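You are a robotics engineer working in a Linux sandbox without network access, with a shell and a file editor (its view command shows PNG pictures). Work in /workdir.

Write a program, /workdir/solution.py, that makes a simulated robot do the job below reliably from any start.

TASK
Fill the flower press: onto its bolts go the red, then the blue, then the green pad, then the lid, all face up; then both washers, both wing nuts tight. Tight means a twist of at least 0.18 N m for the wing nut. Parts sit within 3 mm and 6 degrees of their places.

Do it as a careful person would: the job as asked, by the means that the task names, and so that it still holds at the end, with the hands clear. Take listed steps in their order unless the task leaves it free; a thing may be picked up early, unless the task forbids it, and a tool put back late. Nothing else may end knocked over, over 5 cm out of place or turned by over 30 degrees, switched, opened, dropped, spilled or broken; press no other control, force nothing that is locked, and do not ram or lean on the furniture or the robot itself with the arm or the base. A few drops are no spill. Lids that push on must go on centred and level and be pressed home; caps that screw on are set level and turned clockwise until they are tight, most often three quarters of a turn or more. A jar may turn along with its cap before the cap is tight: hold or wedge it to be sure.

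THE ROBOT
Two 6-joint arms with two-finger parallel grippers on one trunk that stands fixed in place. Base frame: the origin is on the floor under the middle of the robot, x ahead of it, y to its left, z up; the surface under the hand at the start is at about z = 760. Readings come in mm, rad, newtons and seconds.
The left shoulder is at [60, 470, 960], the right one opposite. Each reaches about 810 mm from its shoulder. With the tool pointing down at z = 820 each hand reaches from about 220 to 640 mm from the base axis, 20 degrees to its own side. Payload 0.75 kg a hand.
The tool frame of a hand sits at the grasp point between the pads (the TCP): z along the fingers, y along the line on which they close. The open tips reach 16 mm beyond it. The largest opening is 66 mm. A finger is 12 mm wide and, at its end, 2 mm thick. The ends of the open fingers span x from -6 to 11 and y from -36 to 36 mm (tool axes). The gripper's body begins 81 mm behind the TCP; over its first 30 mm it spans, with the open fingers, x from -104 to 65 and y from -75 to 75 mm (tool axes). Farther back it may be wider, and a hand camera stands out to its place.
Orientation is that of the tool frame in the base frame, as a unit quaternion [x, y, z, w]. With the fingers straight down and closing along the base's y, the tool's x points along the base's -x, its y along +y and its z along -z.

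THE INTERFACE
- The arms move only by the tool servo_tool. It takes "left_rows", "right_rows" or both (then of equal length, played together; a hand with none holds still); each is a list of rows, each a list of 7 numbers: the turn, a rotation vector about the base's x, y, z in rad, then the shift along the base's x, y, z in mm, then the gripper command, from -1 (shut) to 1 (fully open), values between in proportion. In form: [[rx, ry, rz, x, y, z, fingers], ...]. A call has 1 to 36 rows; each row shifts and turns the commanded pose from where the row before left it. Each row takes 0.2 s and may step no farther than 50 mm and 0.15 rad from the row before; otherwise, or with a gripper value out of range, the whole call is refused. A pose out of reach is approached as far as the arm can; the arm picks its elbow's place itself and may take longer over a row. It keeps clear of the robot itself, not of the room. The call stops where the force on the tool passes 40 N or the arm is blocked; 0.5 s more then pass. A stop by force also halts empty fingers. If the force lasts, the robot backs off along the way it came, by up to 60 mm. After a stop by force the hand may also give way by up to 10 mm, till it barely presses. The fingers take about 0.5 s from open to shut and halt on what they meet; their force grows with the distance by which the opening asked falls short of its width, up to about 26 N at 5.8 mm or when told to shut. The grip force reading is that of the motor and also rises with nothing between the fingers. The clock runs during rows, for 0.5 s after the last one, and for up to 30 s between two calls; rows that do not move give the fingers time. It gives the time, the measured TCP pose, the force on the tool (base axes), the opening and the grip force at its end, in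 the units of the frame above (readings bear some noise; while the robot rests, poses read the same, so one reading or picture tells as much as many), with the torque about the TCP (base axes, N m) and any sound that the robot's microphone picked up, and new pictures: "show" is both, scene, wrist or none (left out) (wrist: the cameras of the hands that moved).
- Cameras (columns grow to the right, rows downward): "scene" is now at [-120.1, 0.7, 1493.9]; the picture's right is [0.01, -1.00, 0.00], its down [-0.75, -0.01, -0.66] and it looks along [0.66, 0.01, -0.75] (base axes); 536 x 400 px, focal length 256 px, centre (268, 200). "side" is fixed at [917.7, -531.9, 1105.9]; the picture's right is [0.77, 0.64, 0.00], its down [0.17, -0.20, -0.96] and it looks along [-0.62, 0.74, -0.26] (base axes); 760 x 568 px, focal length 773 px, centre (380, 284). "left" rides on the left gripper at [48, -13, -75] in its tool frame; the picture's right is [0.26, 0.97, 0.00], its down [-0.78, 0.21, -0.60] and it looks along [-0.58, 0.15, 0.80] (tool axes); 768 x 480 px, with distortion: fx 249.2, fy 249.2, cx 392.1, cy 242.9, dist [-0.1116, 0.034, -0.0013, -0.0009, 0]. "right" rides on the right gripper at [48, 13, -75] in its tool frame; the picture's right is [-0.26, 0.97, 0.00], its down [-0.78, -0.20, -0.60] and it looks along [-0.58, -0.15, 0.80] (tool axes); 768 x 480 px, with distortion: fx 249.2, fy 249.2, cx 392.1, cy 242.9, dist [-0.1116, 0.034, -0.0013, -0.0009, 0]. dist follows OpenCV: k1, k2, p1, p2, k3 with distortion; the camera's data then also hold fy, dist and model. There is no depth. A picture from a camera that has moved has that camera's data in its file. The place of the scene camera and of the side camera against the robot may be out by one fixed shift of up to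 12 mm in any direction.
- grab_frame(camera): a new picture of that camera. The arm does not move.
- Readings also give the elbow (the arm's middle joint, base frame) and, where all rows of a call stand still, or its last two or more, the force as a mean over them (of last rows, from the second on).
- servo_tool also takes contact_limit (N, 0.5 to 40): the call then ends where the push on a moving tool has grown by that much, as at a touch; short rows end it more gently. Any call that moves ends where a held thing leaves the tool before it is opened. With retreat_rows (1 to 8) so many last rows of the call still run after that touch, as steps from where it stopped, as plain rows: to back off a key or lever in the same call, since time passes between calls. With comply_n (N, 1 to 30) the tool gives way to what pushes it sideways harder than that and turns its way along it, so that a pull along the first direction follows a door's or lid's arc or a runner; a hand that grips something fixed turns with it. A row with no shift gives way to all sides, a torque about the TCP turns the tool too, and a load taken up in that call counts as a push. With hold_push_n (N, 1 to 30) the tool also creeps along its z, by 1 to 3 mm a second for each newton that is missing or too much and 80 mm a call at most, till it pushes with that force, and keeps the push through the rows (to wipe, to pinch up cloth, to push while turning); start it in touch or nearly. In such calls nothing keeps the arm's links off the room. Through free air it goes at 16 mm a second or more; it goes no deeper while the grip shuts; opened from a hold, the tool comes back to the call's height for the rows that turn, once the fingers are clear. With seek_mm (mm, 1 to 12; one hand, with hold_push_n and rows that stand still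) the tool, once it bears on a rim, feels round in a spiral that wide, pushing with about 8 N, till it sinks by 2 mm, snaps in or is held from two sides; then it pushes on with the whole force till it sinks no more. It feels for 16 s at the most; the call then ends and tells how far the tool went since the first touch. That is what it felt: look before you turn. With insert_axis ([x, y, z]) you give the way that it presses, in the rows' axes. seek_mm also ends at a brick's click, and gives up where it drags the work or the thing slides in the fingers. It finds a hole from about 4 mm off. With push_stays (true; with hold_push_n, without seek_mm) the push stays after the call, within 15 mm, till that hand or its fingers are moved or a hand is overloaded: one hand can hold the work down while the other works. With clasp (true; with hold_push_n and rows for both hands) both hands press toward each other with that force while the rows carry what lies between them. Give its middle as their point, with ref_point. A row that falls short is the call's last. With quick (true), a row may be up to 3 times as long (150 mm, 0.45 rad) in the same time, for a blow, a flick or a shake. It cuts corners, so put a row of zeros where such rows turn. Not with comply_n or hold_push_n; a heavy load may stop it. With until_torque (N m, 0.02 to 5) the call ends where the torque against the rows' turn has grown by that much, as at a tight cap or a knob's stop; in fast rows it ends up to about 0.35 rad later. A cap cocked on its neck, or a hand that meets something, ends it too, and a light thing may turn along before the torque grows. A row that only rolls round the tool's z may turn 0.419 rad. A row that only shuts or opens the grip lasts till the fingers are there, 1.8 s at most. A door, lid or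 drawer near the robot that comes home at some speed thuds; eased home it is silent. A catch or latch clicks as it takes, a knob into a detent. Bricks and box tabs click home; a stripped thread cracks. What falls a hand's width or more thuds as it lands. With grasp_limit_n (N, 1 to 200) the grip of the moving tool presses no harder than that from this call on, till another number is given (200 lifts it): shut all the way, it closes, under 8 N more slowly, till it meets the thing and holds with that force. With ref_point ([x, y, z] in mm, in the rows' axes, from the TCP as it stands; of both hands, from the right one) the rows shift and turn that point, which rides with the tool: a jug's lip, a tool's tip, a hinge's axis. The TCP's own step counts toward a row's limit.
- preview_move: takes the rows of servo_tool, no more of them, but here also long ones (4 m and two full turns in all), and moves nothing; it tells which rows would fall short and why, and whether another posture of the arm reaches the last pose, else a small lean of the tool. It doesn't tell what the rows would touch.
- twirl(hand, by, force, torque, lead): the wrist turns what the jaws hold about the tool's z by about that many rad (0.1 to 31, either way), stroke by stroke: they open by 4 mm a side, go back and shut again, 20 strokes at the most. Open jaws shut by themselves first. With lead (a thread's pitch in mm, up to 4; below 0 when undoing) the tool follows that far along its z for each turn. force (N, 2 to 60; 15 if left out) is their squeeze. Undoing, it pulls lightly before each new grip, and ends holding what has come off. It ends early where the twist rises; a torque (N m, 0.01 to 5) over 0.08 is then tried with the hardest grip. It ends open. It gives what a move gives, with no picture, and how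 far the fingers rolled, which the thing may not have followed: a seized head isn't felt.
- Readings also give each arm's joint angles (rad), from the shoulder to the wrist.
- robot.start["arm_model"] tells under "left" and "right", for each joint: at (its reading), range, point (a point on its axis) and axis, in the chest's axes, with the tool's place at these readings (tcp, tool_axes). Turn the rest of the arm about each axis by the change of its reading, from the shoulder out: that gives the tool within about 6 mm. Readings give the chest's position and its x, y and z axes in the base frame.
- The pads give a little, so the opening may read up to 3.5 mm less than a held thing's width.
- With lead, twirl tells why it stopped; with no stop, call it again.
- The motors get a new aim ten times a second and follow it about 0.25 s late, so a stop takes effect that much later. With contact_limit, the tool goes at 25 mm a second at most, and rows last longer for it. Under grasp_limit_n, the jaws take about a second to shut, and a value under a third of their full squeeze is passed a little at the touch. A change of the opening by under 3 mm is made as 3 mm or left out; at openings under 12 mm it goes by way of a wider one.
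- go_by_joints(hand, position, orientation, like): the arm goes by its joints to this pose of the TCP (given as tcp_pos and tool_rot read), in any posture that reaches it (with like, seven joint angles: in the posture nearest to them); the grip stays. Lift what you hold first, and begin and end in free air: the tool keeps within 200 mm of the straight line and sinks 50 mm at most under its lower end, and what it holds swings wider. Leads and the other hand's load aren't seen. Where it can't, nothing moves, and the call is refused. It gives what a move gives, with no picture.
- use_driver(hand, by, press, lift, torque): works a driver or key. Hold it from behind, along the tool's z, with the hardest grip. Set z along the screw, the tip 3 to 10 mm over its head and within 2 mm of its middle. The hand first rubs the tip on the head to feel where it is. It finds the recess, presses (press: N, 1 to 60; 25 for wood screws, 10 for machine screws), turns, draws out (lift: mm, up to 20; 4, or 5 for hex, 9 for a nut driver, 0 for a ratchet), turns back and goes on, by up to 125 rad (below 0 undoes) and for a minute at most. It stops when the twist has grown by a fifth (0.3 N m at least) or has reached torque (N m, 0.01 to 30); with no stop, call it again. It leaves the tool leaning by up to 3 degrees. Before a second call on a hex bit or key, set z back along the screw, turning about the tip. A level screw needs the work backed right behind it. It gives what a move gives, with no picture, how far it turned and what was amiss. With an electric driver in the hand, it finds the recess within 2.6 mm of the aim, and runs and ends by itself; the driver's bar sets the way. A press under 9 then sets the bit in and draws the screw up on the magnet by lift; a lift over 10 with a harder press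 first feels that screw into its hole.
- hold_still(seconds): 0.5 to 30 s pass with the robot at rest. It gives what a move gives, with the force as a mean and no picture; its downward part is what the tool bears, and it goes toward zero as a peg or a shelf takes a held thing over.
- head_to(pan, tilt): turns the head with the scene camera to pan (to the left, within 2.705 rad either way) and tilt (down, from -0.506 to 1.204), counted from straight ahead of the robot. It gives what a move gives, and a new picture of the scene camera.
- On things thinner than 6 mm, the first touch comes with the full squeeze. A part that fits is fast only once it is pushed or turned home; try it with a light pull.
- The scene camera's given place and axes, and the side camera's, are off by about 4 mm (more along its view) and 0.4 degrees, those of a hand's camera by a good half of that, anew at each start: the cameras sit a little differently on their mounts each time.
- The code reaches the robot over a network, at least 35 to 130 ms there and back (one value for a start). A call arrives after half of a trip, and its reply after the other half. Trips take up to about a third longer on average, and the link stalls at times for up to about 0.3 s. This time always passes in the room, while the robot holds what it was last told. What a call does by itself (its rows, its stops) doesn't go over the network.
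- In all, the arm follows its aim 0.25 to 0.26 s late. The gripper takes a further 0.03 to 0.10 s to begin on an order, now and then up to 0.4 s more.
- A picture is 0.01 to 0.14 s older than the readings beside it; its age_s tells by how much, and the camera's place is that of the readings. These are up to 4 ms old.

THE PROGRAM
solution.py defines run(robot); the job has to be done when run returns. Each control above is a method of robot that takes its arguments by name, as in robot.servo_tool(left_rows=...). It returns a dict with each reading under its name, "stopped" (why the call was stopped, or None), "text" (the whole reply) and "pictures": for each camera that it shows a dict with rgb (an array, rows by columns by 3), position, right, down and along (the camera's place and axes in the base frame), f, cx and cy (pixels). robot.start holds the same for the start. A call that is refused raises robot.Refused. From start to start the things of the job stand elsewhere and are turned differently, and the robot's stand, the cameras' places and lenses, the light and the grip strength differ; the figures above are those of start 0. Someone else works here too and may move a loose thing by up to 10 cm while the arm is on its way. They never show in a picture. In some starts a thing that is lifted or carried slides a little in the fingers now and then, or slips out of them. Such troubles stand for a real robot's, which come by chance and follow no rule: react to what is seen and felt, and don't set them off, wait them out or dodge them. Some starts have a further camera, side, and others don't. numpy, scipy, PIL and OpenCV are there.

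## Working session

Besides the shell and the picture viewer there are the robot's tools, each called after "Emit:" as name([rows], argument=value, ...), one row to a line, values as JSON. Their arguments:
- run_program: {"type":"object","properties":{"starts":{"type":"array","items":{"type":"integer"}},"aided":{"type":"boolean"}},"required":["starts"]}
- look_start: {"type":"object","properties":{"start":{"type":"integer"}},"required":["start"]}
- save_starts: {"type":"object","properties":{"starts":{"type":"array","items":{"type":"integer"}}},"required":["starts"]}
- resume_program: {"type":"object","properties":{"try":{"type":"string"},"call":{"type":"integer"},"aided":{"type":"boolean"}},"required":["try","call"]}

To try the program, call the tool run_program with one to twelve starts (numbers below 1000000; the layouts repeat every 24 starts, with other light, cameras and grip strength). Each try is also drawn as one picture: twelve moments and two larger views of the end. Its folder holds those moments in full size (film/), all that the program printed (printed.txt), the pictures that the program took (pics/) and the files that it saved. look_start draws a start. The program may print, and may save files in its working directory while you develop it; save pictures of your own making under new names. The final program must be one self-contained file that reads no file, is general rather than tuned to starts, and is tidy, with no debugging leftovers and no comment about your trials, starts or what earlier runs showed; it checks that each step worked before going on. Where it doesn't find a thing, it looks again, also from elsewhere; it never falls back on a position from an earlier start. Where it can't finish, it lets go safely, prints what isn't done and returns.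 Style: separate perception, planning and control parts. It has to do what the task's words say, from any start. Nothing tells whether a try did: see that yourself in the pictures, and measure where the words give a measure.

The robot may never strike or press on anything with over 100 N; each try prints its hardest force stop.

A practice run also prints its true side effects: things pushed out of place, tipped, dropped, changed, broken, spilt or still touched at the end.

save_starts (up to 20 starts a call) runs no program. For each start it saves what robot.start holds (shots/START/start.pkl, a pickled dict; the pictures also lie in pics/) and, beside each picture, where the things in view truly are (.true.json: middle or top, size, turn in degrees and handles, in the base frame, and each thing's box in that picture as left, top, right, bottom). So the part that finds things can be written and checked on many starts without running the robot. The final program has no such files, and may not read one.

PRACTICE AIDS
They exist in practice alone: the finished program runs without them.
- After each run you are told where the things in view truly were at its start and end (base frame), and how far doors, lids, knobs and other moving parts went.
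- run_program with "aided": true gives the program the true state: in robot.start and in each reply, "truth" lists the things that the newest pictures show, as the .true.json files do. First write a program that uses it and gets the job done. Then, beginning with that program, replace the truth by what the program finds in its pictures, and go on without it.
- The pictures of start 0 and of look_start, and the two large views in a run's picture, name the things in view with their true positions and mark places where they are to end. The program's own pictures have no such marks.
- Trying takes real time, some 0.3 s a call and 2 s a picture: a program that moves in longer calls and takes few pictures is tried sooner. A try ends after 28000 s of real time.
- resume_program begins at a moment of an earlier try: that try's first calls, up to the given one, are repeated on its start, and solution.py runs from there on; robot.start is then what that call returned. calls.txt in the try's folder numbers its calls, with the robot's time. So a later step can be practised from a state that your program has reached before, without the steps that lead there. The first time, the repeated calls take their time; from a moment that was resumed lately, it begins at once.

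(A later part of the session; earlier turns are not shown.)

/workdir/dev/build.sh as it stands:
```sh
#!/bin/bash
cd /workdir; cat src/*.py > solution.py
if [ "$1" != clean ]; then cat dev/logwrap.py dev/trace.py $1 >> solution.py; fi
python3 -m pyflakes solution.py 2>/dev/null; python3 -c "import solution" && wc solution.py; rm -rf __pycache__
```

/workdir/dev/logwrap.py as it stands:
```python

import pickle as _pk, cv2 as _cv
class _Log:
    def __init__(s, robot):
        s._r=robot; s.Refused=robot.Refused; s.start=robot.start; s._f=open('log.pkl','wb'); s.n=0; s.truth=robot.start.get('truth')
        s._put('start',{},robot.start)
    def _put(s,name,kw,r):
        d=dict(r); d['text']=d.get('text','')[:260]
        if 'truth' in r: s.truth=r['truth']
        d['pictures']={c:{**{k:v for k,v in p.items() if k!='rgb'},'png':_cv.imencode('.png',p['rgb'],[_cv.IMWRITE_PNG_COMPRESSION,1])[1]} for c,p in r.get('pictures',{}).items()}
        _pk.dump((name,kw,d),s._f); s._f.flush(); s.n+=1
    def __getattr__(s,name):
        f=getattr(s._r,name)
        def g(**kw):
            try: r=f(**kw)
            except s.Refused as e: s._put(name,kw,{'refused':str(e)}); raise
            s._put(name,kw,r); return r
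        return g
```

Emit:
run_program(starts=[253,254,255,256,257,258,259,260,261,262,263,264])

```text
start 253: the program ran to its end; ended at 1909 s after 978 calls; force stops 0; side effects: none; picture: runs/069_start253/film.png
truly, at the start (base frame, mm): flower press base middle [500.0, 62.0, 794.0], turned -95.0 degrees; poppy pad middle [332.0, -35.0, 777.0], turned -92.0 degrees; cornflower pad middle [418.0, 176.0, 777.0], turned -92.0 degrees; blotter pad middle [340.0, 179.0, 777.0], turned -92.0 degrees; flower press lid middle [410.0, -38.0, 779.0], turned -92.0 degrees; thick washer middle [482.0, -67.0, 763.0], turned 120.0 degrees; thick washer middle [492.0, -136.0, 763.0], turned -100.0 degrees; wing nut middle [635.0, 190.0, 766.0], turned -13.0 degrees; wing nut middle [486.0, -174.0, 766.0], turned 8.0 degrees; drying board middle [375.0, 71.0, 766.0], turned -92.0 degrees
truly, at the end (base frame, mm): flower press base middle [498.0, 59.0, 794.0], turned -97.0 degrees; poppy pad middle [498.0, 59.0, 778.0], turned -97.0 degrees; cornflower pad middle [498.0, 59.0, 787.0], turned 83.0 degrees; blotter pad middle [498.0, 58.0, 796.0], turned 84.0 degrees; flower press lid middle [498.0, 60.0, 807.0], turned -97.0 degrees; thick washer middle [506.0, 132.0, 816.0], turned 37.0 degrees; thick washer middle [489.0, -15.0, 816.0], turned -46.0 degrees; wing nut middle [507.0, 133.0, 829.0], turned 139.0 degrees; wing nut middle [489.0, -14.0, 829.0], turned -152.0 degrees; round brush middle [614.0, -525.0, 775.0], turned 90.0 degrees
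truly, parts that move: sketchbook cover turns from 0 (shut) to 180 (open) degrees: 180 at the start, 180 to 180 on the way, 180 at the end; painted page turns from 0 (shut) to 180 (open) degrees: -0 at the start, -0 to -0 on the way, -0 at the end
Setback in 'put the right washer on': the washer is no longer where it was
Setback in 'stand the wing nuts up': stopped in row 7 (left hand): the held thing left the tool; the commanded pose is now the measured one
Setback in 'tighten the right wing nut': the wing nut is no longer where it was
Setback in 'tighten the left wing nut': the wing nut is no longer where it was
The press is filled and both wing nuts are tight.

start 254: the program ran to its end; ended at 2133 s after 1094 calls; force stops 0; side effects: none; picture: runs/069_start254/film.png
truly, at the start (base frame, mm): flower press base middle [471.0, 103.0, 794.0], turned -77.0 degrees; poppy pad middle [281.0, 6.0, 777.0], turned -90.0 degrees; cornflower pad middle [361.0, 220.0, 777.0], turned -90.0 degrees; blotter pad middle [283.0, 220.0, 777.0], turned -90.0 degrees; flower press lid middle [359.0, 6.0, 779.0], turned -90.0 degrees; thick washer middle [444.0, 250.0, 763.0], turned -156.0 degrees; thick washer middle [339.0, -178.0, 763.0], turned -81.0 degrees; wing nut middle [535.0, 285.0, 766.0], turned -154.0 degrees; wing nut middle [476.0, -52.0, 766.0], turned -168.0 degrees; drying board middle [321.0, 113.0, 766.0], turned -90.0 degrees
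truly, at the end (base frame, mm): flower press base middle [467.0, 104.0, 794.0], turned -78.0 degrees; poppy pad middle [467.0, 104.0, 778.0], turned -78.0 degrees; cornflower pad middle [468.0, 104.0, 787.0], turned 102.0 degrees; blotter pad middle [468.0, 104.0, 796.0], turned 102.0 degrees; flower press lid middle [467.0, 105.0, 807.0], turned -78.0 degrees; thick washer middle [452.0, 177.0, 816.0], turned -144.0 degrees; thick washer middle [483.0, 32.0, 816.0], turned 169.0 degrees; wing nut middle [452.0, 177.0, 829.0], turned -35.0 degrees; wing nut middle [482.0, 32.0, 829.0], turned -5.0 degrees; round brush middle [564.0, -475.0, 775.0], turned 90.0 degrees; drying board middle [321.0, 113.0, 766.0], turned -90.0 degrees
truly, parts that move: sketchbook cover turns from 0 (shut) to 180 (open) degrees: 180 at the start, 180 to 180 on the way, 180 at the end; painted page turns from 0 (shut) to 180 (open) degrees: -0 at the start, -0 to -0 on the way, -0 at the end
Setback in 'put the right washer on': the washer is no longer where it was
Setback in 'put the right washer on': the washer is no longer where it was
Setback in 'stand the wing nuts up': the wing nut is no longer where it was
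Setback in 'stand the wing nuts up': stopped in row 3 (right hand): the held thing left the tool; the commanded pose is now the measured one
Setback in 'tighten the left wing nut': the wing nut is no longer where it was
The press is filled and both wing nuts are tight.

start 255: the program ran to its end; ended at 1907 s after 916 calls; force stops 0; side effects: none; picture: runs/069_start255/film.png
truly, at the start (base frame, mm): flower press base middle [519.0, 52.0, 794.0], turned -96.0 degrees; poppy pad middle [338.0, -45.0, 777.0], turned -90.0 degrees; cornflower pad middle [416.0, 169.0, 777.0], turned -90.0 degrees; blotter pad middle [338.0, 169.0, 777.0], turned -90.0 degrees; flower press lid middle [487.0, -199.0, 766.0], turned -3.0 degrees; thick washer middle [510.0, 191.0, 763.0], turned 158.0 degrees; thick washer middle [385.0, -183.0, 763.0], turned -133.0 degrees; wing nut middle [662.0, 231.0, 766.0], turned -170.0 degrees; wing nut middle [504.0, -140.0, 766.0], turned 6.0 degrees; drying board middle [377.0, 62.0, 766.0], turned -90.0 degrees
truly, at the end (base frame, mm): flower press base middle [515.0, 53.0, 794.0], turned -98.0 degrees; poppy pad middle [515.0, 54.0, 778.0], turned -97.0 degrees; cornflower pad middle [515.0, 53.0, 787.0], turned 83.0 degrees; blotter pad middle [515.0, 53.0, 796.0], turned 83.0 degrees; flower press lid middle [515.0, 54.0, 807.0], turned 82.0 degrees; thick washer middle [524.0, 126.0, 816.0], turned 121.0 degrees; thick washer middle [505.0, -20.0, 816.0], turned 64.0 degrees; wing nut middle [525.0, 126.0, 829.0], turned -35.0 degrees; wing nut middle [505.0, -21.0, 829.0], turned -150.0 degrees; round brush middle [614.0, -525.0, 775.0], turned 90.0 degrees; drying board middle [377.0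, 62.0, 766.0], turned -90.0 degrees
truly, parts that move: sketchbook cover turns from 0 (shut) to 180 (open) degrees: 180 at the start, 180 to 180 on the way, 180 at the end; painted page turns from 0 (shut) to 180 (open) degrees: -0 at the start, -0 to -0 on the way, -0 at the end; top art cabinet drawer slides from 0 (shut) to 415 (open) mm: 0 at the start, 0 to 0 on the way, 0 at the end
Setback in 'put the left washer on': the washer is no longer where it was
Setback in 'put the right washer on': the washer is no longer where it was
Setback in 'stand the wing nuts up': the wing nut is no longer where it was
The press is filled and both wing nuts are tight.

start 256: the program ran to its end; ended at 1741 s after 892 calls; force stops 0; side effects: none; picture: runs/069_start256/film.png
truly, at the start (base frame, mm): flower press base middle [465.0, 73.0, 794.0], turned -86.0 degrees; poppy pad middle [280.0, -14.0, 777.0], turned -91.0 degrees; cornflower pad middle [363.0, 198.0, 777.0], turned -91.0 degrees; blotter pad middle [285.0, 200.0, 777.0], turned -91.0 degrees; flower press lid middle [345.0, -84.0, 778.0], turned 91.0 degrees; thick washer middle [449.0, 213.0, 763.0], turned 32.0 degrees; thick washer middle [469.0, -173.0, 763.0], turned -88.0 degrees; wing nut middle [475.0, 279.0, 766.0], turned 97.0 degrees; wing nut middle [428.0, -80.0, 766.0], turned 110.0 degrees; drying board middle [321.0, 92.0, 766.0], turned -91.0 degrees; sketch block middle [775.0, 190.0, 764.0], turned -95.0 degrees
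truly, at the end (base frame, mm): flower press base middle [464.0, 76.0, 794.0], turned -86.0 degrees; poppy pad middle [464.0, 75.0, 778.0], turned -86.0 degrees; cornflower pad middle [463.0, 75.0, 787.0], turned 94.0 degrees; blotter pad middle [465.0, 75.0, 796.0], turned 94.0 degrees; flower press lid middle [464.0, 75.0, 807.0], turned 94.0 degrees; thick washer middle [459.0, 150.0, 816.0], turned 26.0 degrees; thick washer middle [469.0, 2.0, 816.0], turned -19.0 degrees; wing nut middle [459.0, 149.0, 829.0], turned -53.0 degrees; wing nut middle [469.0, 2.0, 829.0], turned -123.0 degrees; round brush middle [564.0, -475.0, 775.0], turned 90.0 degrees; drying board middle [321.0, 92.0, 766.0], turned -91.0 degrees
truly, parts that move: sketchbook cover turns from 0 (shut) to 180 (open) degrees: 180 at the start, 180 to 180 on the way, 180 at the end; painted page turns from 0 (shut) to 180 (open) degrees: -0 at the start, -0 to -0 on the way, -0 at the end
Setback in 'put the right washer on': the washer is no longer where it was
Setback in 'stand the wing nuts up': the wing nut is no longer where it was
Setback in 'tighten the left wing nut': the wing nut is no longer where it was
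The press is filled and both wing nuts are tight.

start 257: the program ran to its end; ended at 1712 s after 910 calls; force stops 0; side effects: none; picture: runs/069_start257/film.png
truly, at the start (base frame, mm): flower press base middle [490.0, 60.0, 794.0], turned -93.0 degrees; poppy pad middle [338.0, -45.0, 777.0], turned -90.0 degrees; cornflower pad middle [416.0, 169.0, 777.0], turned -90.0 degrees; blotter pad middle [338.0, 169.0, 777.0], turned -90.0 degrees; flower press lid middle [416.0, -45.0, 779.0], turned -90.0 degrees; thick washer middle [509.0, 208.0, 763.0], turned 74.0 degrees; thick washer middle [507.0, -132.0, 763.0], turned -174.0 degrees; wing nut middle [577.0, 234.0, 766.0], turned 21.0 degrees; wing nut middle [484.0, -203.0, 766.0], turned -23.0 degrees; drying board middle [377.0, 62.0, 766.0], turned -90.0 degrees
truly, at the end (base frame, mm): flower press base middle [489.0, 59.0, 794.0], turned -93.0 degrees; poppy pad middle [489.0, 58.0, 778.0], turned -93.0 degrees; cornflower pad middle [489.0, 58.0, 787.0], turned 87.0 degrees; blotter pad middle [489.0, 59.0, 796.0], turned 87.0 degrees; flower press lid middle [489.0, 59.0, 807.0], turned -92.0 degrees; thick washer middle [492.0, 133.0, 816.0], turned 81.0 degrees; thick washer middle [486.0, -14.0, 816.0], turned -129.0 degrees; wing nut middle [492.0, 133.0, 829.0], turned 131.0 degrees; wing nut middle [486.0, -15.0, 829.0], turned -131.0 degrees; round brush middle [614.0, -525.0, 775.0], turned 90.0 degrees
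truly, parts that move: sketchbook cover turns from 0 (shut) to 180 (open) degrees: 180 at the start, 180 to 180 on the way, 180 at the end; painted page turns from 0 (shut) to 180 (open) degrees: -0 at the start, -0 to -0 on the way, -0 at the end
Setback in 'put the left washer on': the washer is no longer where it was
Setback in 'stand the wing nuts up': the wing nut is no longer where it was
Setback in 'tighten the left wing nut': the wing nut is no longer where it was
The press is filled and both wing nuts are tight.

start 258: the program ran to its end; ended at 1952 s after 969 calls; force stops 0; side effects: none; picture: runs/069_start258/film.png
truly, at the start (base frame, mm): flower press base middle [448.0, 72.0, 794.0], turned -78.0 degrees; poppy pad middle [282.0, -65.0, 777.0], turned -89.0 degrees; cornflower pad middle [357.0, 150.0, 777.0], turned -89.0 degrees; blotter pad middle [279.0, 149.0, 777.0], turned -89.0 degrees; flower press lid middle [360.0, -64.0, 779.0], turned -89.0 degrees; thick washer middle [445.0, 199.0, 763.0], turned -75.0 degrees; thick washer middle [401.0, -199.0, 763.0], turned 13.0 degrees; wing nut middle [591.0, 13.0, 766.0], turned 155.0 degrees; wing nut middle [446.0, -96.0, 766.0], turned -15.0 degrees; drying board middle [319.0, 42.0, 766.0], turned -89.0 degrees
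truly, at the end (base frame, mm): flower press base middle [449.0, 78.0, 794.0], turned -78.0 degrees; poppy pad middle [449.0, 77.0, 778.0], turned -78.0 degrees; cornflower pad middle [449.0, 78.0, 787.0], turned 103.0 degrees; blotter pad middle [449.0, 78.0, 796.0], turned 102.0 degrees; flower press lid middle [448.0, 77.0, 807.0], turned -78.0 degrees; thick washer middle [433.0, 150.0, 816.0], turned -57.0 degrees; thick washer middle [464.0, 6.0, 816.0], turned 98.0 degrees; wing nut middle [433.0, 150.0, 829.0], turned 128.0 degrees; wing nut middle [465.0, 6.0, 829.0], turned -135.0 degrees; round brush middle [564.0, -525.0, 775.0], turned 90.0 degrees
truly, parts that move: sketchbook cover turns from 0 (shut) to 180 (open) degrees: 180 at the start, 180 to 180 on the way, 180 at the end; painted page turns from 0 (shut) to 180 (open) degrees: -0 at the start, -0 to -0 on the way, -0 at the end; craft dryer switch slides from 0 (shut) to 12 (open) mm: 0 at the start, 0 to 0 on the way, 0 at the end
Setback in 'put the right washer on': the washer is no longer where it was
Setback in 'stand the wing nuts up': stopped in row 6 (left hand): the held thing left the tool; the commanded pose is now the measured one
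Setback in 'stand the wing nuts up': stopped in row 27 (right hand): the held thing left the tool; the commanded pose is now the measured one
Setback in 'stand the wing nuts up': the wing nut is no longer where it was
Setback in 'tighten the right wing nut': the press is no longer where it was
Setback in 'tighten the left wing nut': the wing nut is no longer where it was
The press is filled and both wing nuts are tight.

start 259: the program ran to its end; ended at 2025 s after 1027 calls; force stops 0; side effects: none; picture: runs/069_start259/film.png
truly, at the start (base frame, mm): flower press base middle [452.0, 117.0, 794.0], turned -81.0 degrees; poppy pad middle [289.0, -25.0, 777.0], turned -90.0 degrees; cornflower pad middle [366.0, 189.0, 777.0], turned -90.0 degrees; blotter pad middle [288.0, 189.0, 777.0], turned -90.0 degrees; flower press lid middle [367.0, -25.0, 779.0], turned -90.0 degrees; thick washer middle [435.0, 255.0, 763.0], turned -80.0 degrees; thick washer middle [427.0, -76.0, 763.0], turned -99.0 degrees; wing nut middle [501.0, 280.0, 766.0], turned -139.0 degrees; wing nut middle [352.0, -168.0, 766.0], turned -31.0 degrees; drying board middle [328.0, 82.0, 766.0], turned -90.0 degrees
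truly, at the end (base frame, mm): flower press base middle [455.0, 122.0, 794.0], turned -81.0 degrees; poppy pad middle [455.0, 121.0, 778.0], turned -81.0 degrees; cornflower pad middle [454.0, 121.0, 787.0], turned 99.0 degrees; blotter pad middle [454.0, 121.0, 796.0], turned 99.0 degrees; flower press lid middle [454.0, 121.0, 807.0], turned -81.0 degrees; thick washer middle [443.0, 194.0, 816.0], turned -59.0 degrees; thick washer middle [466.0, 49.0, 816.0], turned -11.0 degrees; wing nut middle [443.0, 195.0, 829.0], turned -52.0 degrees; wing nut middle [466.0, 48.0, 829.0], turned -129.0 degrees; round brush middle [564.0, -475.0, 775.0], turned 90.0 degrees; drying board middle [328.0, 82.0, 766.0], turned -90.0 degrees
truly, parts that move: sketchbook cover turns from 0 (shut) to 180 (open) degrees: 180 at the start, 180 to 180 on the way, 180 at the end; painted page turns from 0 (shut) to 180 (open) degrees: -0 at the start, -0 to -0 on the way, -0 at the end
Setback in 'put the right washer on': the washer is no longer where it was
Setback in 'put the right washer on': the washer is no longer where it was
Setback in 'stand the wing nuts up': the wing nut is no longer where it was
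Setback in 'tighten the left wing nut': the wing nut is no longer where it was
The press is filled and both wing nuts are tight.

start 260: the program ran to its end; ended at 1713 s after 879 calls; force stops 0; side effects: none; picture: runs/069_start260/film.png
truly, at the start (base frame, mm): flower press base middle [442.0, 112.0, 794.0], turned -90.0 degrees; poppy pad middle [280.0, -31.0, 777.0], turned -92.0 degrees; cornflower pad middle [364.0, 181.0, 777.0], turned -92.0 degrees; blotter pad middle [286.0, 183.0, 777.0], turned -92.0 degrees; flower press lid middle [386.0, -134.0, 775.0], turned 89.0 degrees; thick washer middle [431.0, 241.0, 763.0], turned 8.0 degrees; thick washer middle [443.0, -154.0, 763.0], turned -137.0 degrees; wing nut middle [544.0, 128.0, 766.0], turned 124.0 degrees; wing nut middle [452.0, -77.0, 766.0], turned 53.0 degrees; drying board middle [322.0, 75.0, 766.0], turned -92.0 degrees; sketchbook cover middle [699.0, -240.0, 762.0], turned to 180.0 degrees (shut 0.0, open 180.0); round brush middle [564.0, -475.0, 775.0], turned 90.0 degrees; large paper block middle [755.0, -15.0, 765.0], turned -87.0 degrees
truly, at the end (base frame, mm): flower press base middle [439.0, 114.0, 794.0], turned -90.0 degrees; poppy pad middle [439.0, 114.0, 778.0], turned -90.0 degrees; cornflower pad middle [439.0, 114.0, 787.0], turned 90.0 degrees; blotter pad middle [439.0, 114.0, 796.0], turned 89.0 degrees; flower press lid middle [438.0, 114.0, 807.0], turned 89.0 degrees; thick washer middle [439.0, 187.0, 816.0], turned 68.0 degrees; thick washer middle [438.0, 40.0, 816.0], turned -51.0 degrees; wing nut middle [439.0, 188.0, 829.0], turned -49.0 degrees; wing nut middle [438.0, 40.0, 829.0], turned -142.0 degrees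; round brush middle [564.0, -475.0, 775.0], turned 90.0 degrees; drying board middle [322.0, 75.0, 766.0], turned -92.0 degrees
truly, parts that move: sketchbook cover turns from 0 (shut) to 180 (open) degrees: 180 at the start, 180 to 180 on the way, 180 at the end; painted page turns from 0 (shut) to 180 (open) degrees: -0 at the start, -0 to -0 on the way, -0 at the end
Setback in 'put the left washer on': the washer is no longer where it was
Setback in 'stand the wing nuts up': the wing nut is no longer where it was
Setback in 'tighten the left wing nut': the wing nut is no longer where it was
The press is filled and both wing nuts are tight.

start 261: the program ran to its end; ended at 1882 s after 980 calls; force stops 0; side effects: none; picture: runs/069_start261/film.png
truly, at the start (base frame, mm): flower press base middle [445.0, 69.0, 794.0], turned -99.0 degrees; poppy pad middle [278.0, 6.0, 777.0], turned -91.0 degrees; cornflower pad middle [359.0, 219.0, 777.0], turned -91.0 degrees; blotter pad middle [281.0, 220.0, 777.0], turned -91.0 degrees; flower press lid middle [356.0, 5.0, 779.0], turned -91.0 degrees; thick washer middle [469.0, 214.0, 763.0], turned -102.0 degrees; thick washer middle [460.0, -55.0, 763.0], turned 130.0 degrees; wing nut middle [649.0, 198.0, 766.0], turned -23.0 degrees; wing nut middle [457.0, -126.0, 766.0], turned -129.0 degrees; drying board middle [318.0, 112.0, 766.0], turned -91.0 degrees; sketchbook cover middle [699.0, -240.0, 762.0], turned to 180.0 degrees (shut 0.0, open 180.0)
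truly, at the end (base frame, mm): flower press base middle [445.0, 73.0, 794.0], turned -99.0 degrees; poppy pad middle [445.0, 73.0, 778.0], turned -100.0 degrees; cornflower pad middle [445.0, 73.0, 787.0], turned 81.0 degrees; blotter pad middle [445.0, 74.0, 796.0], turned 81.0 degrees; flower press lid middle [444.0, 74.0, 807.0], turned -99.0 degrees; thick washer middle [457.0, 146.0, 816.0], turned 29.0 degrees; thick washer middle [433.0, 1.0, 816.0], turned 120.0 degrees; wing nut middle [457.0, 146.0, 829.0], turned -32.0 degrees; wing nut middle [432.0, 0.0, 829.0], turned -145.0 degrees; round brush middle [564.0, -475.0, 775.0], turned 90.0 degrees; drying board middle [318.0, 113.0, 766.0], turned -91.0 degrees
truly, parts that move: sketchbook cover turns from 0 (shut) to 180 (open) degrees: 180 at the start, 180 to 180 on the way, 180 at the end; painted page turns from 0 (shut) to 180 (open) degrees: -0 at the start, -0 to -0 on the way, -0 at the end; craft dryer switch slides from 0 (shut) to 12 (open) mm: 0 at the start, 0 to 0 on the way, 0 at the end
Setback in 'put the left washer on': the washer is no longer where it was
Setback in 'put the left washer on': the washer is no longer where it was
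Setback in 'tighten the right wing nut': the fingers missed the nut's hub
Setback in 'tighten the left wing nut': the wing nut is no longer where it was
The press is filled and both wing nuts are tight.

start 262: the program ran to its end; ended at 1849 s after 960 calls; force stops 0; side effects: none; picture: runs/069_start262/film.png
truly, at the start (base frame, mm): flower press base middle [463.0, 115.0, 794.0], turned -91.0 degrees; poppy pad middle [288.0, 5.0, 777.0], turned -90.0 degrees; cornflower pad middle [366.0, 219.0, 777.0], turned -90.0 degrees; blotter pad middle [288.0, 219.0, 777.0], turned -90.0 degrees; flower press lid middle [407.0, -183.0, 766.0], turned 159.0 degrees; thick washer middle [468.0, 246.0, 763.0], turned -94.0 degrees; thick washer middle [424.0, -3.0, 763.0], turned -82.0 degrees; wing nut middle [579.0, 265.0, 766.0], turned 13.0 degrees; wing nut middle [462.0, -60.0, 766.0], turned -89.0 degrees; drying board middle [327.0, 112.0, 766.0], turned -90.0 degrees; sketchbook cover middle [699.0, -240.0, 762.0], turned to 180.0 degrees (shut 0.0, open 180.0); round brush middle [564.0, -475.0, 775.0], turned 90.0 degrees; large paper block middle [755.0, -15.0, 765.0], turned -87.0 degrees
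truly, at the end (base frame, mm): flower press base middle [458.0, 115.0, 794.0], turned -91.0 degrees; poppy pad middle [458.0, 115.0, 778.0], turned -91.0 degrees; cornflower pad middle [459.0, 115.0, 787.0], turned 89.0 degrees; blotter pad middle [458.0, 116.0, 796.0], turned 89.0 degrees; flower press lid middle [459.0, 116.0, 807.0], turned 89.0 degrees; thick washer middle [459.0, 189.0, 816.0], turned -45.0 degrees; thick washer middle [458.0, 41.0, 816.0], turned 22.0 degrees; wing nut middle [459.0, 189.0, 829.0], turned -34.0 degrees; wing nut middle [457.0, 41.0, 829.0], turned -140.0 degrees; drying board middle [327.0, 112.0, 766.0], turned -90.0 degrees; round brush middle [564.0, -475.0, 775.0], turned 90.0 degrees
truly, parts that move: sketchbook cover turns from 0 (shut) to 180 (open) degrees: 180 at the start, 180 to 180 on the way, 180 at the end; painted page turns from 0 (shut) to 180 (open) degrees: -0 at the start, -0 to -0 on the way, -0 at the end
Setback in 'put the left washer on': the washer is no longer where it was
Setback in 'stand the wing nuts up': the wing nut is no longer where it was
Setback in 'tighten the left wing nut': the wing nut is no longer where it was
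The press is filled and both wing nuts are tight.

start 263: the program ran to its end; ended at 1876 s after 1011 calls; force stops 0; side effects: none; picture: runs/069_start263/film.png
truly, at the start (base frame, mm): flower press base middle [465.0, 70.0, 794.0], turned -82.0 degrees; poppy pad middle [292.0, -66.0, 777.0], turned -91.0 degrees; cornflower pad middle [372.0, 148.0, 777.0], turned -91.0 degrees; blotter pad middle [294.0, 148.0, 777.0], turned -91.0 degrees; flower press lid middle [370.0, -66.0, 779.0], turned -91.0 degrees; thick washer middle [454.0, 192.0, 763.0], turned -103.0 degrees; thick washer middle [473.0, -116.0, 763.0], turned -172.0 degrees; wing nut middle [590.0, 296.0, 766.0], turned -79.0 degrees; wing nut middle [470.0, -200.0, 766.0], turned -178.0 degrees; drying board middle [332.0, 41.0, 766.0], turned -91.0 degrees
truly, at the end (base frame, mm): flower press base middle [465.0, 74.0, 794.0], turned -82.0 degrees; poppy pad middle [464.0, 74.0, 778.0], turned -82.0 degrees; cornflower pad middle [465.0, 74.0, 787.0], turned 98.0 degrees; blotter pad middle [464.0, 75.0, 796.0], turned 98.0 degrees; flower press lid middle [464.0, 74.0, 807.0], turned -82.0 degrees; thick washer middle [454.0, 147.0, 816.0], turned -60.0 degrees; thick washer middle [475.0, 1.0, 816.0], turned 153.0 degrees; wing nut middle [454.0, 148.0, 829.0], turned -51.0 degrees; wing nut middle [475.0, 1.0, 829.0], turned -139.0 degrees; round brush middle [564.0, -475.0, 775.0], turned 90.0 degrees
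truly, parts that move: sketchbook cover turns from 0 (shut) to 180 (open) degrees: 180 at the start, 180 to 180 on the way, 180 at the end; painted page turns from 0 (shut) to 180 (open) degrees: -0 at the start, -0 to -0 on the way, -0 at the end; top art cabinet drawer slides from 0 (shut) to 415 (open) mm: 0 at the start, 0 to 0 on the way, 0 at the end
Setback in 'put the right washer on': the washer is no longer where it was
Setback in 'stand the wing nuts up': the wing nut is no longer where it was
Setback in 'tighten the left wing nut': the wing nut is no longer where it was
The press is filled and both wing nuts are tight.

start 264: the program ran to its end; ended at 1750 s after 921 calls; force stops 0; side effects: none; picture: runs/069_start264/film.png
truly, at the start (base frame, mm): flower press base middle [499.0, 78.0, 794.0], turned -88.0 degrees; poppy pad middle [334.0, -28.0, 777.0], turned -92.0 degrees; cornflower pad middle [419.0, 183.0, 777.0], turned -92.0 degrees; blotter pad middle [341.0, 186.0, 777.0], turned -92.0 degrees; flower press lid middle [412.0, -31.0, 779.0], turned -92.0 degrees; thick washer middle [511.0, 203.0, 763.0], turned 162.0 degrees; thick washer middle [487.0, -74.0, 763.0], turned 23.0 degrees; wing nut middle [626.0, 215.0, 766.0], turned 102.0 degrees; wing nut middle [445.0, -202.0, 766.0], turned 110.0 degrees; drying board middle [377.0, 77.0, 766.0], turned -92.0 degrees
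truly, at the end (base frame, mm): flower press base middle [501.0, 79.0, 794.0], turned -88.0 degrees; poppy pad middle [501.0, 79.0, 778.0], turned -89.0 degrees; cornflower pad middle [501.0, 79.0, 787.0], turned 92.0 degrees; blotter pad middle [500.0, 80.0, 796.0], turned 92.0 degrees; flower press lid middle [501.0, 79.0, 807.0], turned -89.0 degrees; thick washer middle [499.0, 153.0, 816.0], turned -154.0 degrees; thick washer middle [504.0, 6.0, 816.0], turned 57.0 degrees; wing nut middle [499.0, 153.0, 829.0], turned 142.0 degrees; wing nut middle [503.0, 5.0, 829.0], turned -148.0 degrees; round brush middle [614.0, -525.0, 775.0], turned 90.0 degrees; drying board middle [377.0, 77.0, 766.0], turned -92.0 degrees
truly, parts that move: sketchbook cover turns from 0 (shut) to 180 (open) degrees: 180 at the start, 180 to 180 on the way, 180 at the end; painted page turns from 0 (shut) to 180 (open) degrees: -0 at the start, -0 to -0 on the way, -0 at the end
Setback in 'put the right washer on': the washer is no longer where it was
Setback in 'stand the wing nuts up': the fingers missed the wing nut
Setback in 'stand the wing nuts up': the wing nut is no longer where it was
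Setback in 'tighten the left wing nut': the wing nut is no longer where it was
The press is filled and both wing nuts are tight.
```

```bash
cd /workdir; for r in runs/069_start*; do echo -n "$r: "; awk '/MISLEAD/{m++} $1>130 && /_spots/{s++} $1>130 && /_accept.*False/{f++} /not in sight/{n++} END{print "mislead",m,"searches",s,"vain matches",f,"not in sight",n+0}' $r/trace.txt; done; grep -n -B14 -A8 "the press is no longer" runs/069_start258/trace.txt | cut -c1-190; echo; grep -n -B9 -A10 "missed the nut's hub" runs/069_start261/trace.txt | cut -c1-190
```

```text
runs/069_start253: mislead 2 searches 3 vain matches 4 not in sight 0
runs/069_start254: mislead 3 searches 4 vain matches 9 not in sight 0
runs/069_start255: mislead 2 searches 4 vain matches 5 not in sight 0
runs/069_start256: mislead 3 searches 3 vain matches 4 not in sight 0
runs/069_start257: mislead 3 searches 3 vain matches 3 not in sight 0
runs/069_start258: mislead 2 searches 4 vain matches 6 not in sight 0
runs/069_start259: mislead 3 searches 4 vain matches 4 not in sight 0
runs/069_start260: mislead 3 searches 3 vain matches 5 not in sight 0
runs/069_start261: mislead 2 searches 3 vain matches 3 not in sight 0
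runs/069_start262: mislead 3 searches 3 vain matches 3 not in sight 0
runs/069_start263: mislead 3 searches 3 vain matches 3 not in sight 0
runs/069_start264: mislead 3 searches 3 vain matches 3 not in sight 0
223- 428   866 pick right wing nut (451.2 -93.4 766.5 y-17.0 t89.9) span_grips c2.1 lean -25/46 goal (449.3 -158.3 762.1 y-150.0 t19.0)
224- 433   888  _follow -> wing nut Nut 0.48 n48 d[-0.14 -0.66  1.57 -1.29  0.27  0.08]
225- 436   890  _follow -> wing nut Nut 0.59 n59 d[-0.38  0.34 -1.05  0.32  0.34  0.94]
226- 443   901  _lower_around -> miss [-0.35  0.34  1.05  0.17  0.51  0.38]
227- 444   903  shut_on -> True 32.8
228- 448   918 let_go (448.1 -158.5 762.4 y-149.8 t18.8)
229- 451   926 shut_on -> False 0.0
230- 452   927 inspect wing nut [ 446.84 -156.29  767.  ]
231- 462   944  _accept -> wing nut True 0.60 (452.2 -162.0 760.0 y33.3 t0.0)
232- 462   944 == tighten the right wing nut cpu 118
233- 462   944 pick left press (451.8 72.7 760.1 y101.9 t0.2) press c1.8 lean -20/-20 goal (439.8 2.7 760.1 y90.1 t0.2)
234- 468   962  _follow -> press Press None
235- 471   965  _follow -> press Press None
236- 474   968  _follow -> press Press None
237: 474   968 !! Setback in 'tighten the right wing nut': the press is no longer where it was
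238- 476   972 inspect press [451.64  72.78 813.07]
239- 485   989  _accept -> press True 0.77 (449.8 72.1 760.1 y101.9 t0.9)
240- 485   989 pick left press (449.8 72.1 760.1 y101.9 t0.9) press c2.1 lean -30/-30 goal (439.8 2.7 760.1 y90.1 t0.2)
241- 491  1003  _follow -> press Press 0.88 n70 d[ 0.45 -0.49  0.29 -0.19 -0.02  0.11]
242- 494  1007  _follow -> press Press 0.88 n49 d[-0.11 -0.34  0.11 -0.23  0.03  0.02]
243- 496  1010  _lower_around -> miss [ 0.2  -0.41  0.1  -0.12  0.12  0.22]
244- 497  1012  shut_on -> True 49.5
245- 499  1018 hold_press -> (442.0 3.4 760.0 y90.1 t0.0)

265- 586  1144 _turn -> False wrist -134 tq 0.06 twist 0.14 open 11.9 z 824.2 hub 822.3
266- 591  1153 _follow -> wing nut Nut 0.68 n66 d[-0.47  0.13 -0.05  0.54  0.19  0.72]
267- 597  1162 shut_on -> True 11.9
268- 599  1168 _turn -> False wrist -134 tq 0.04 twist 0.12 open 11.9 z 823.2 hub 821.7
269- 604  1179 _follow -> wing nut Nut 0.67 n68 d[-0.61  0.5   0.08 -0.31 -0.39  1.4 ]
270- 606  1183 shut_on -> True 11.9
271- 614  1192 _turn -> False wrist -134 tq 0.05 twist 0.15 open 11.3 z 822.6 hub 821.3
272- 619  1201 _follow -> wing nut Nut 0.47 n74 d[-0.16  0.62  0.07 -0.04 -1.01 10.28]
273- 625  1212 shut_on -> False 2.4
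274: 625  1212 !! Setback in 'tighten the right wing nut': the fingers missed the nut's hub
275- 632  1224 _follow -> press Press 0.90 n72 d[ 4.02  1.57 -0.18 -0.14  0.13  2.  ]
276- 632  1224 inspect wing nut [436.94 -59.92 828.8 ]
277- 643  1245  _accept -> wing nut True 0.58 (438.3 -59.9 820.8 y-77.3 t0.4)
278- 643  1245 pick left press (447.2 14.4 760.0 y81.4 t0.0) press c0.8 lean -30/-30 goal (445.1 16.0 759.6 y80.1 t0.6)
279- 648  1259  _follow -> press Press 0.86 n72 d[ 1.45  0.3  -0.44 -0.04  0.07  0.76]
280- 651  1262  _follow -> press Press 0.90 n46 d[ 0.74  0.04 -0.12 -0.03  0.17  0.42]
281- 655  1268  _lower_around -> miss [-0.11 -0.6  -0.38 -0.24  0.14 -0.11]
282- 656  1270  shut_on -> True 49.4
283- 657  1272 hold_press -> (448.0 13.7 760.0 y81.5 t0.0)
284- 661  1281 _follow -> wing nut Nut 0.74 n56 d[ 1.47 -1.1  -0.1   0.6  -0.62  0.88]
```

```bash
cd /workdir && dev/build.sh clean && cp solution.py dev/solution_070.py && md5sum solution.py && diff dev/solution_067.py solution.py | grep -c '^[<>]'; grep -n "_mislead\|pickle\|open(\|truth\|_say" solution.py; ls runs | grep -E "start(26[5-9]|27[0-5]|277)$"
```

```text
  2919  17410 146811 solution.py
d80a790bfe383069e2d6d70f6152bf0c  solution.py
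29
```

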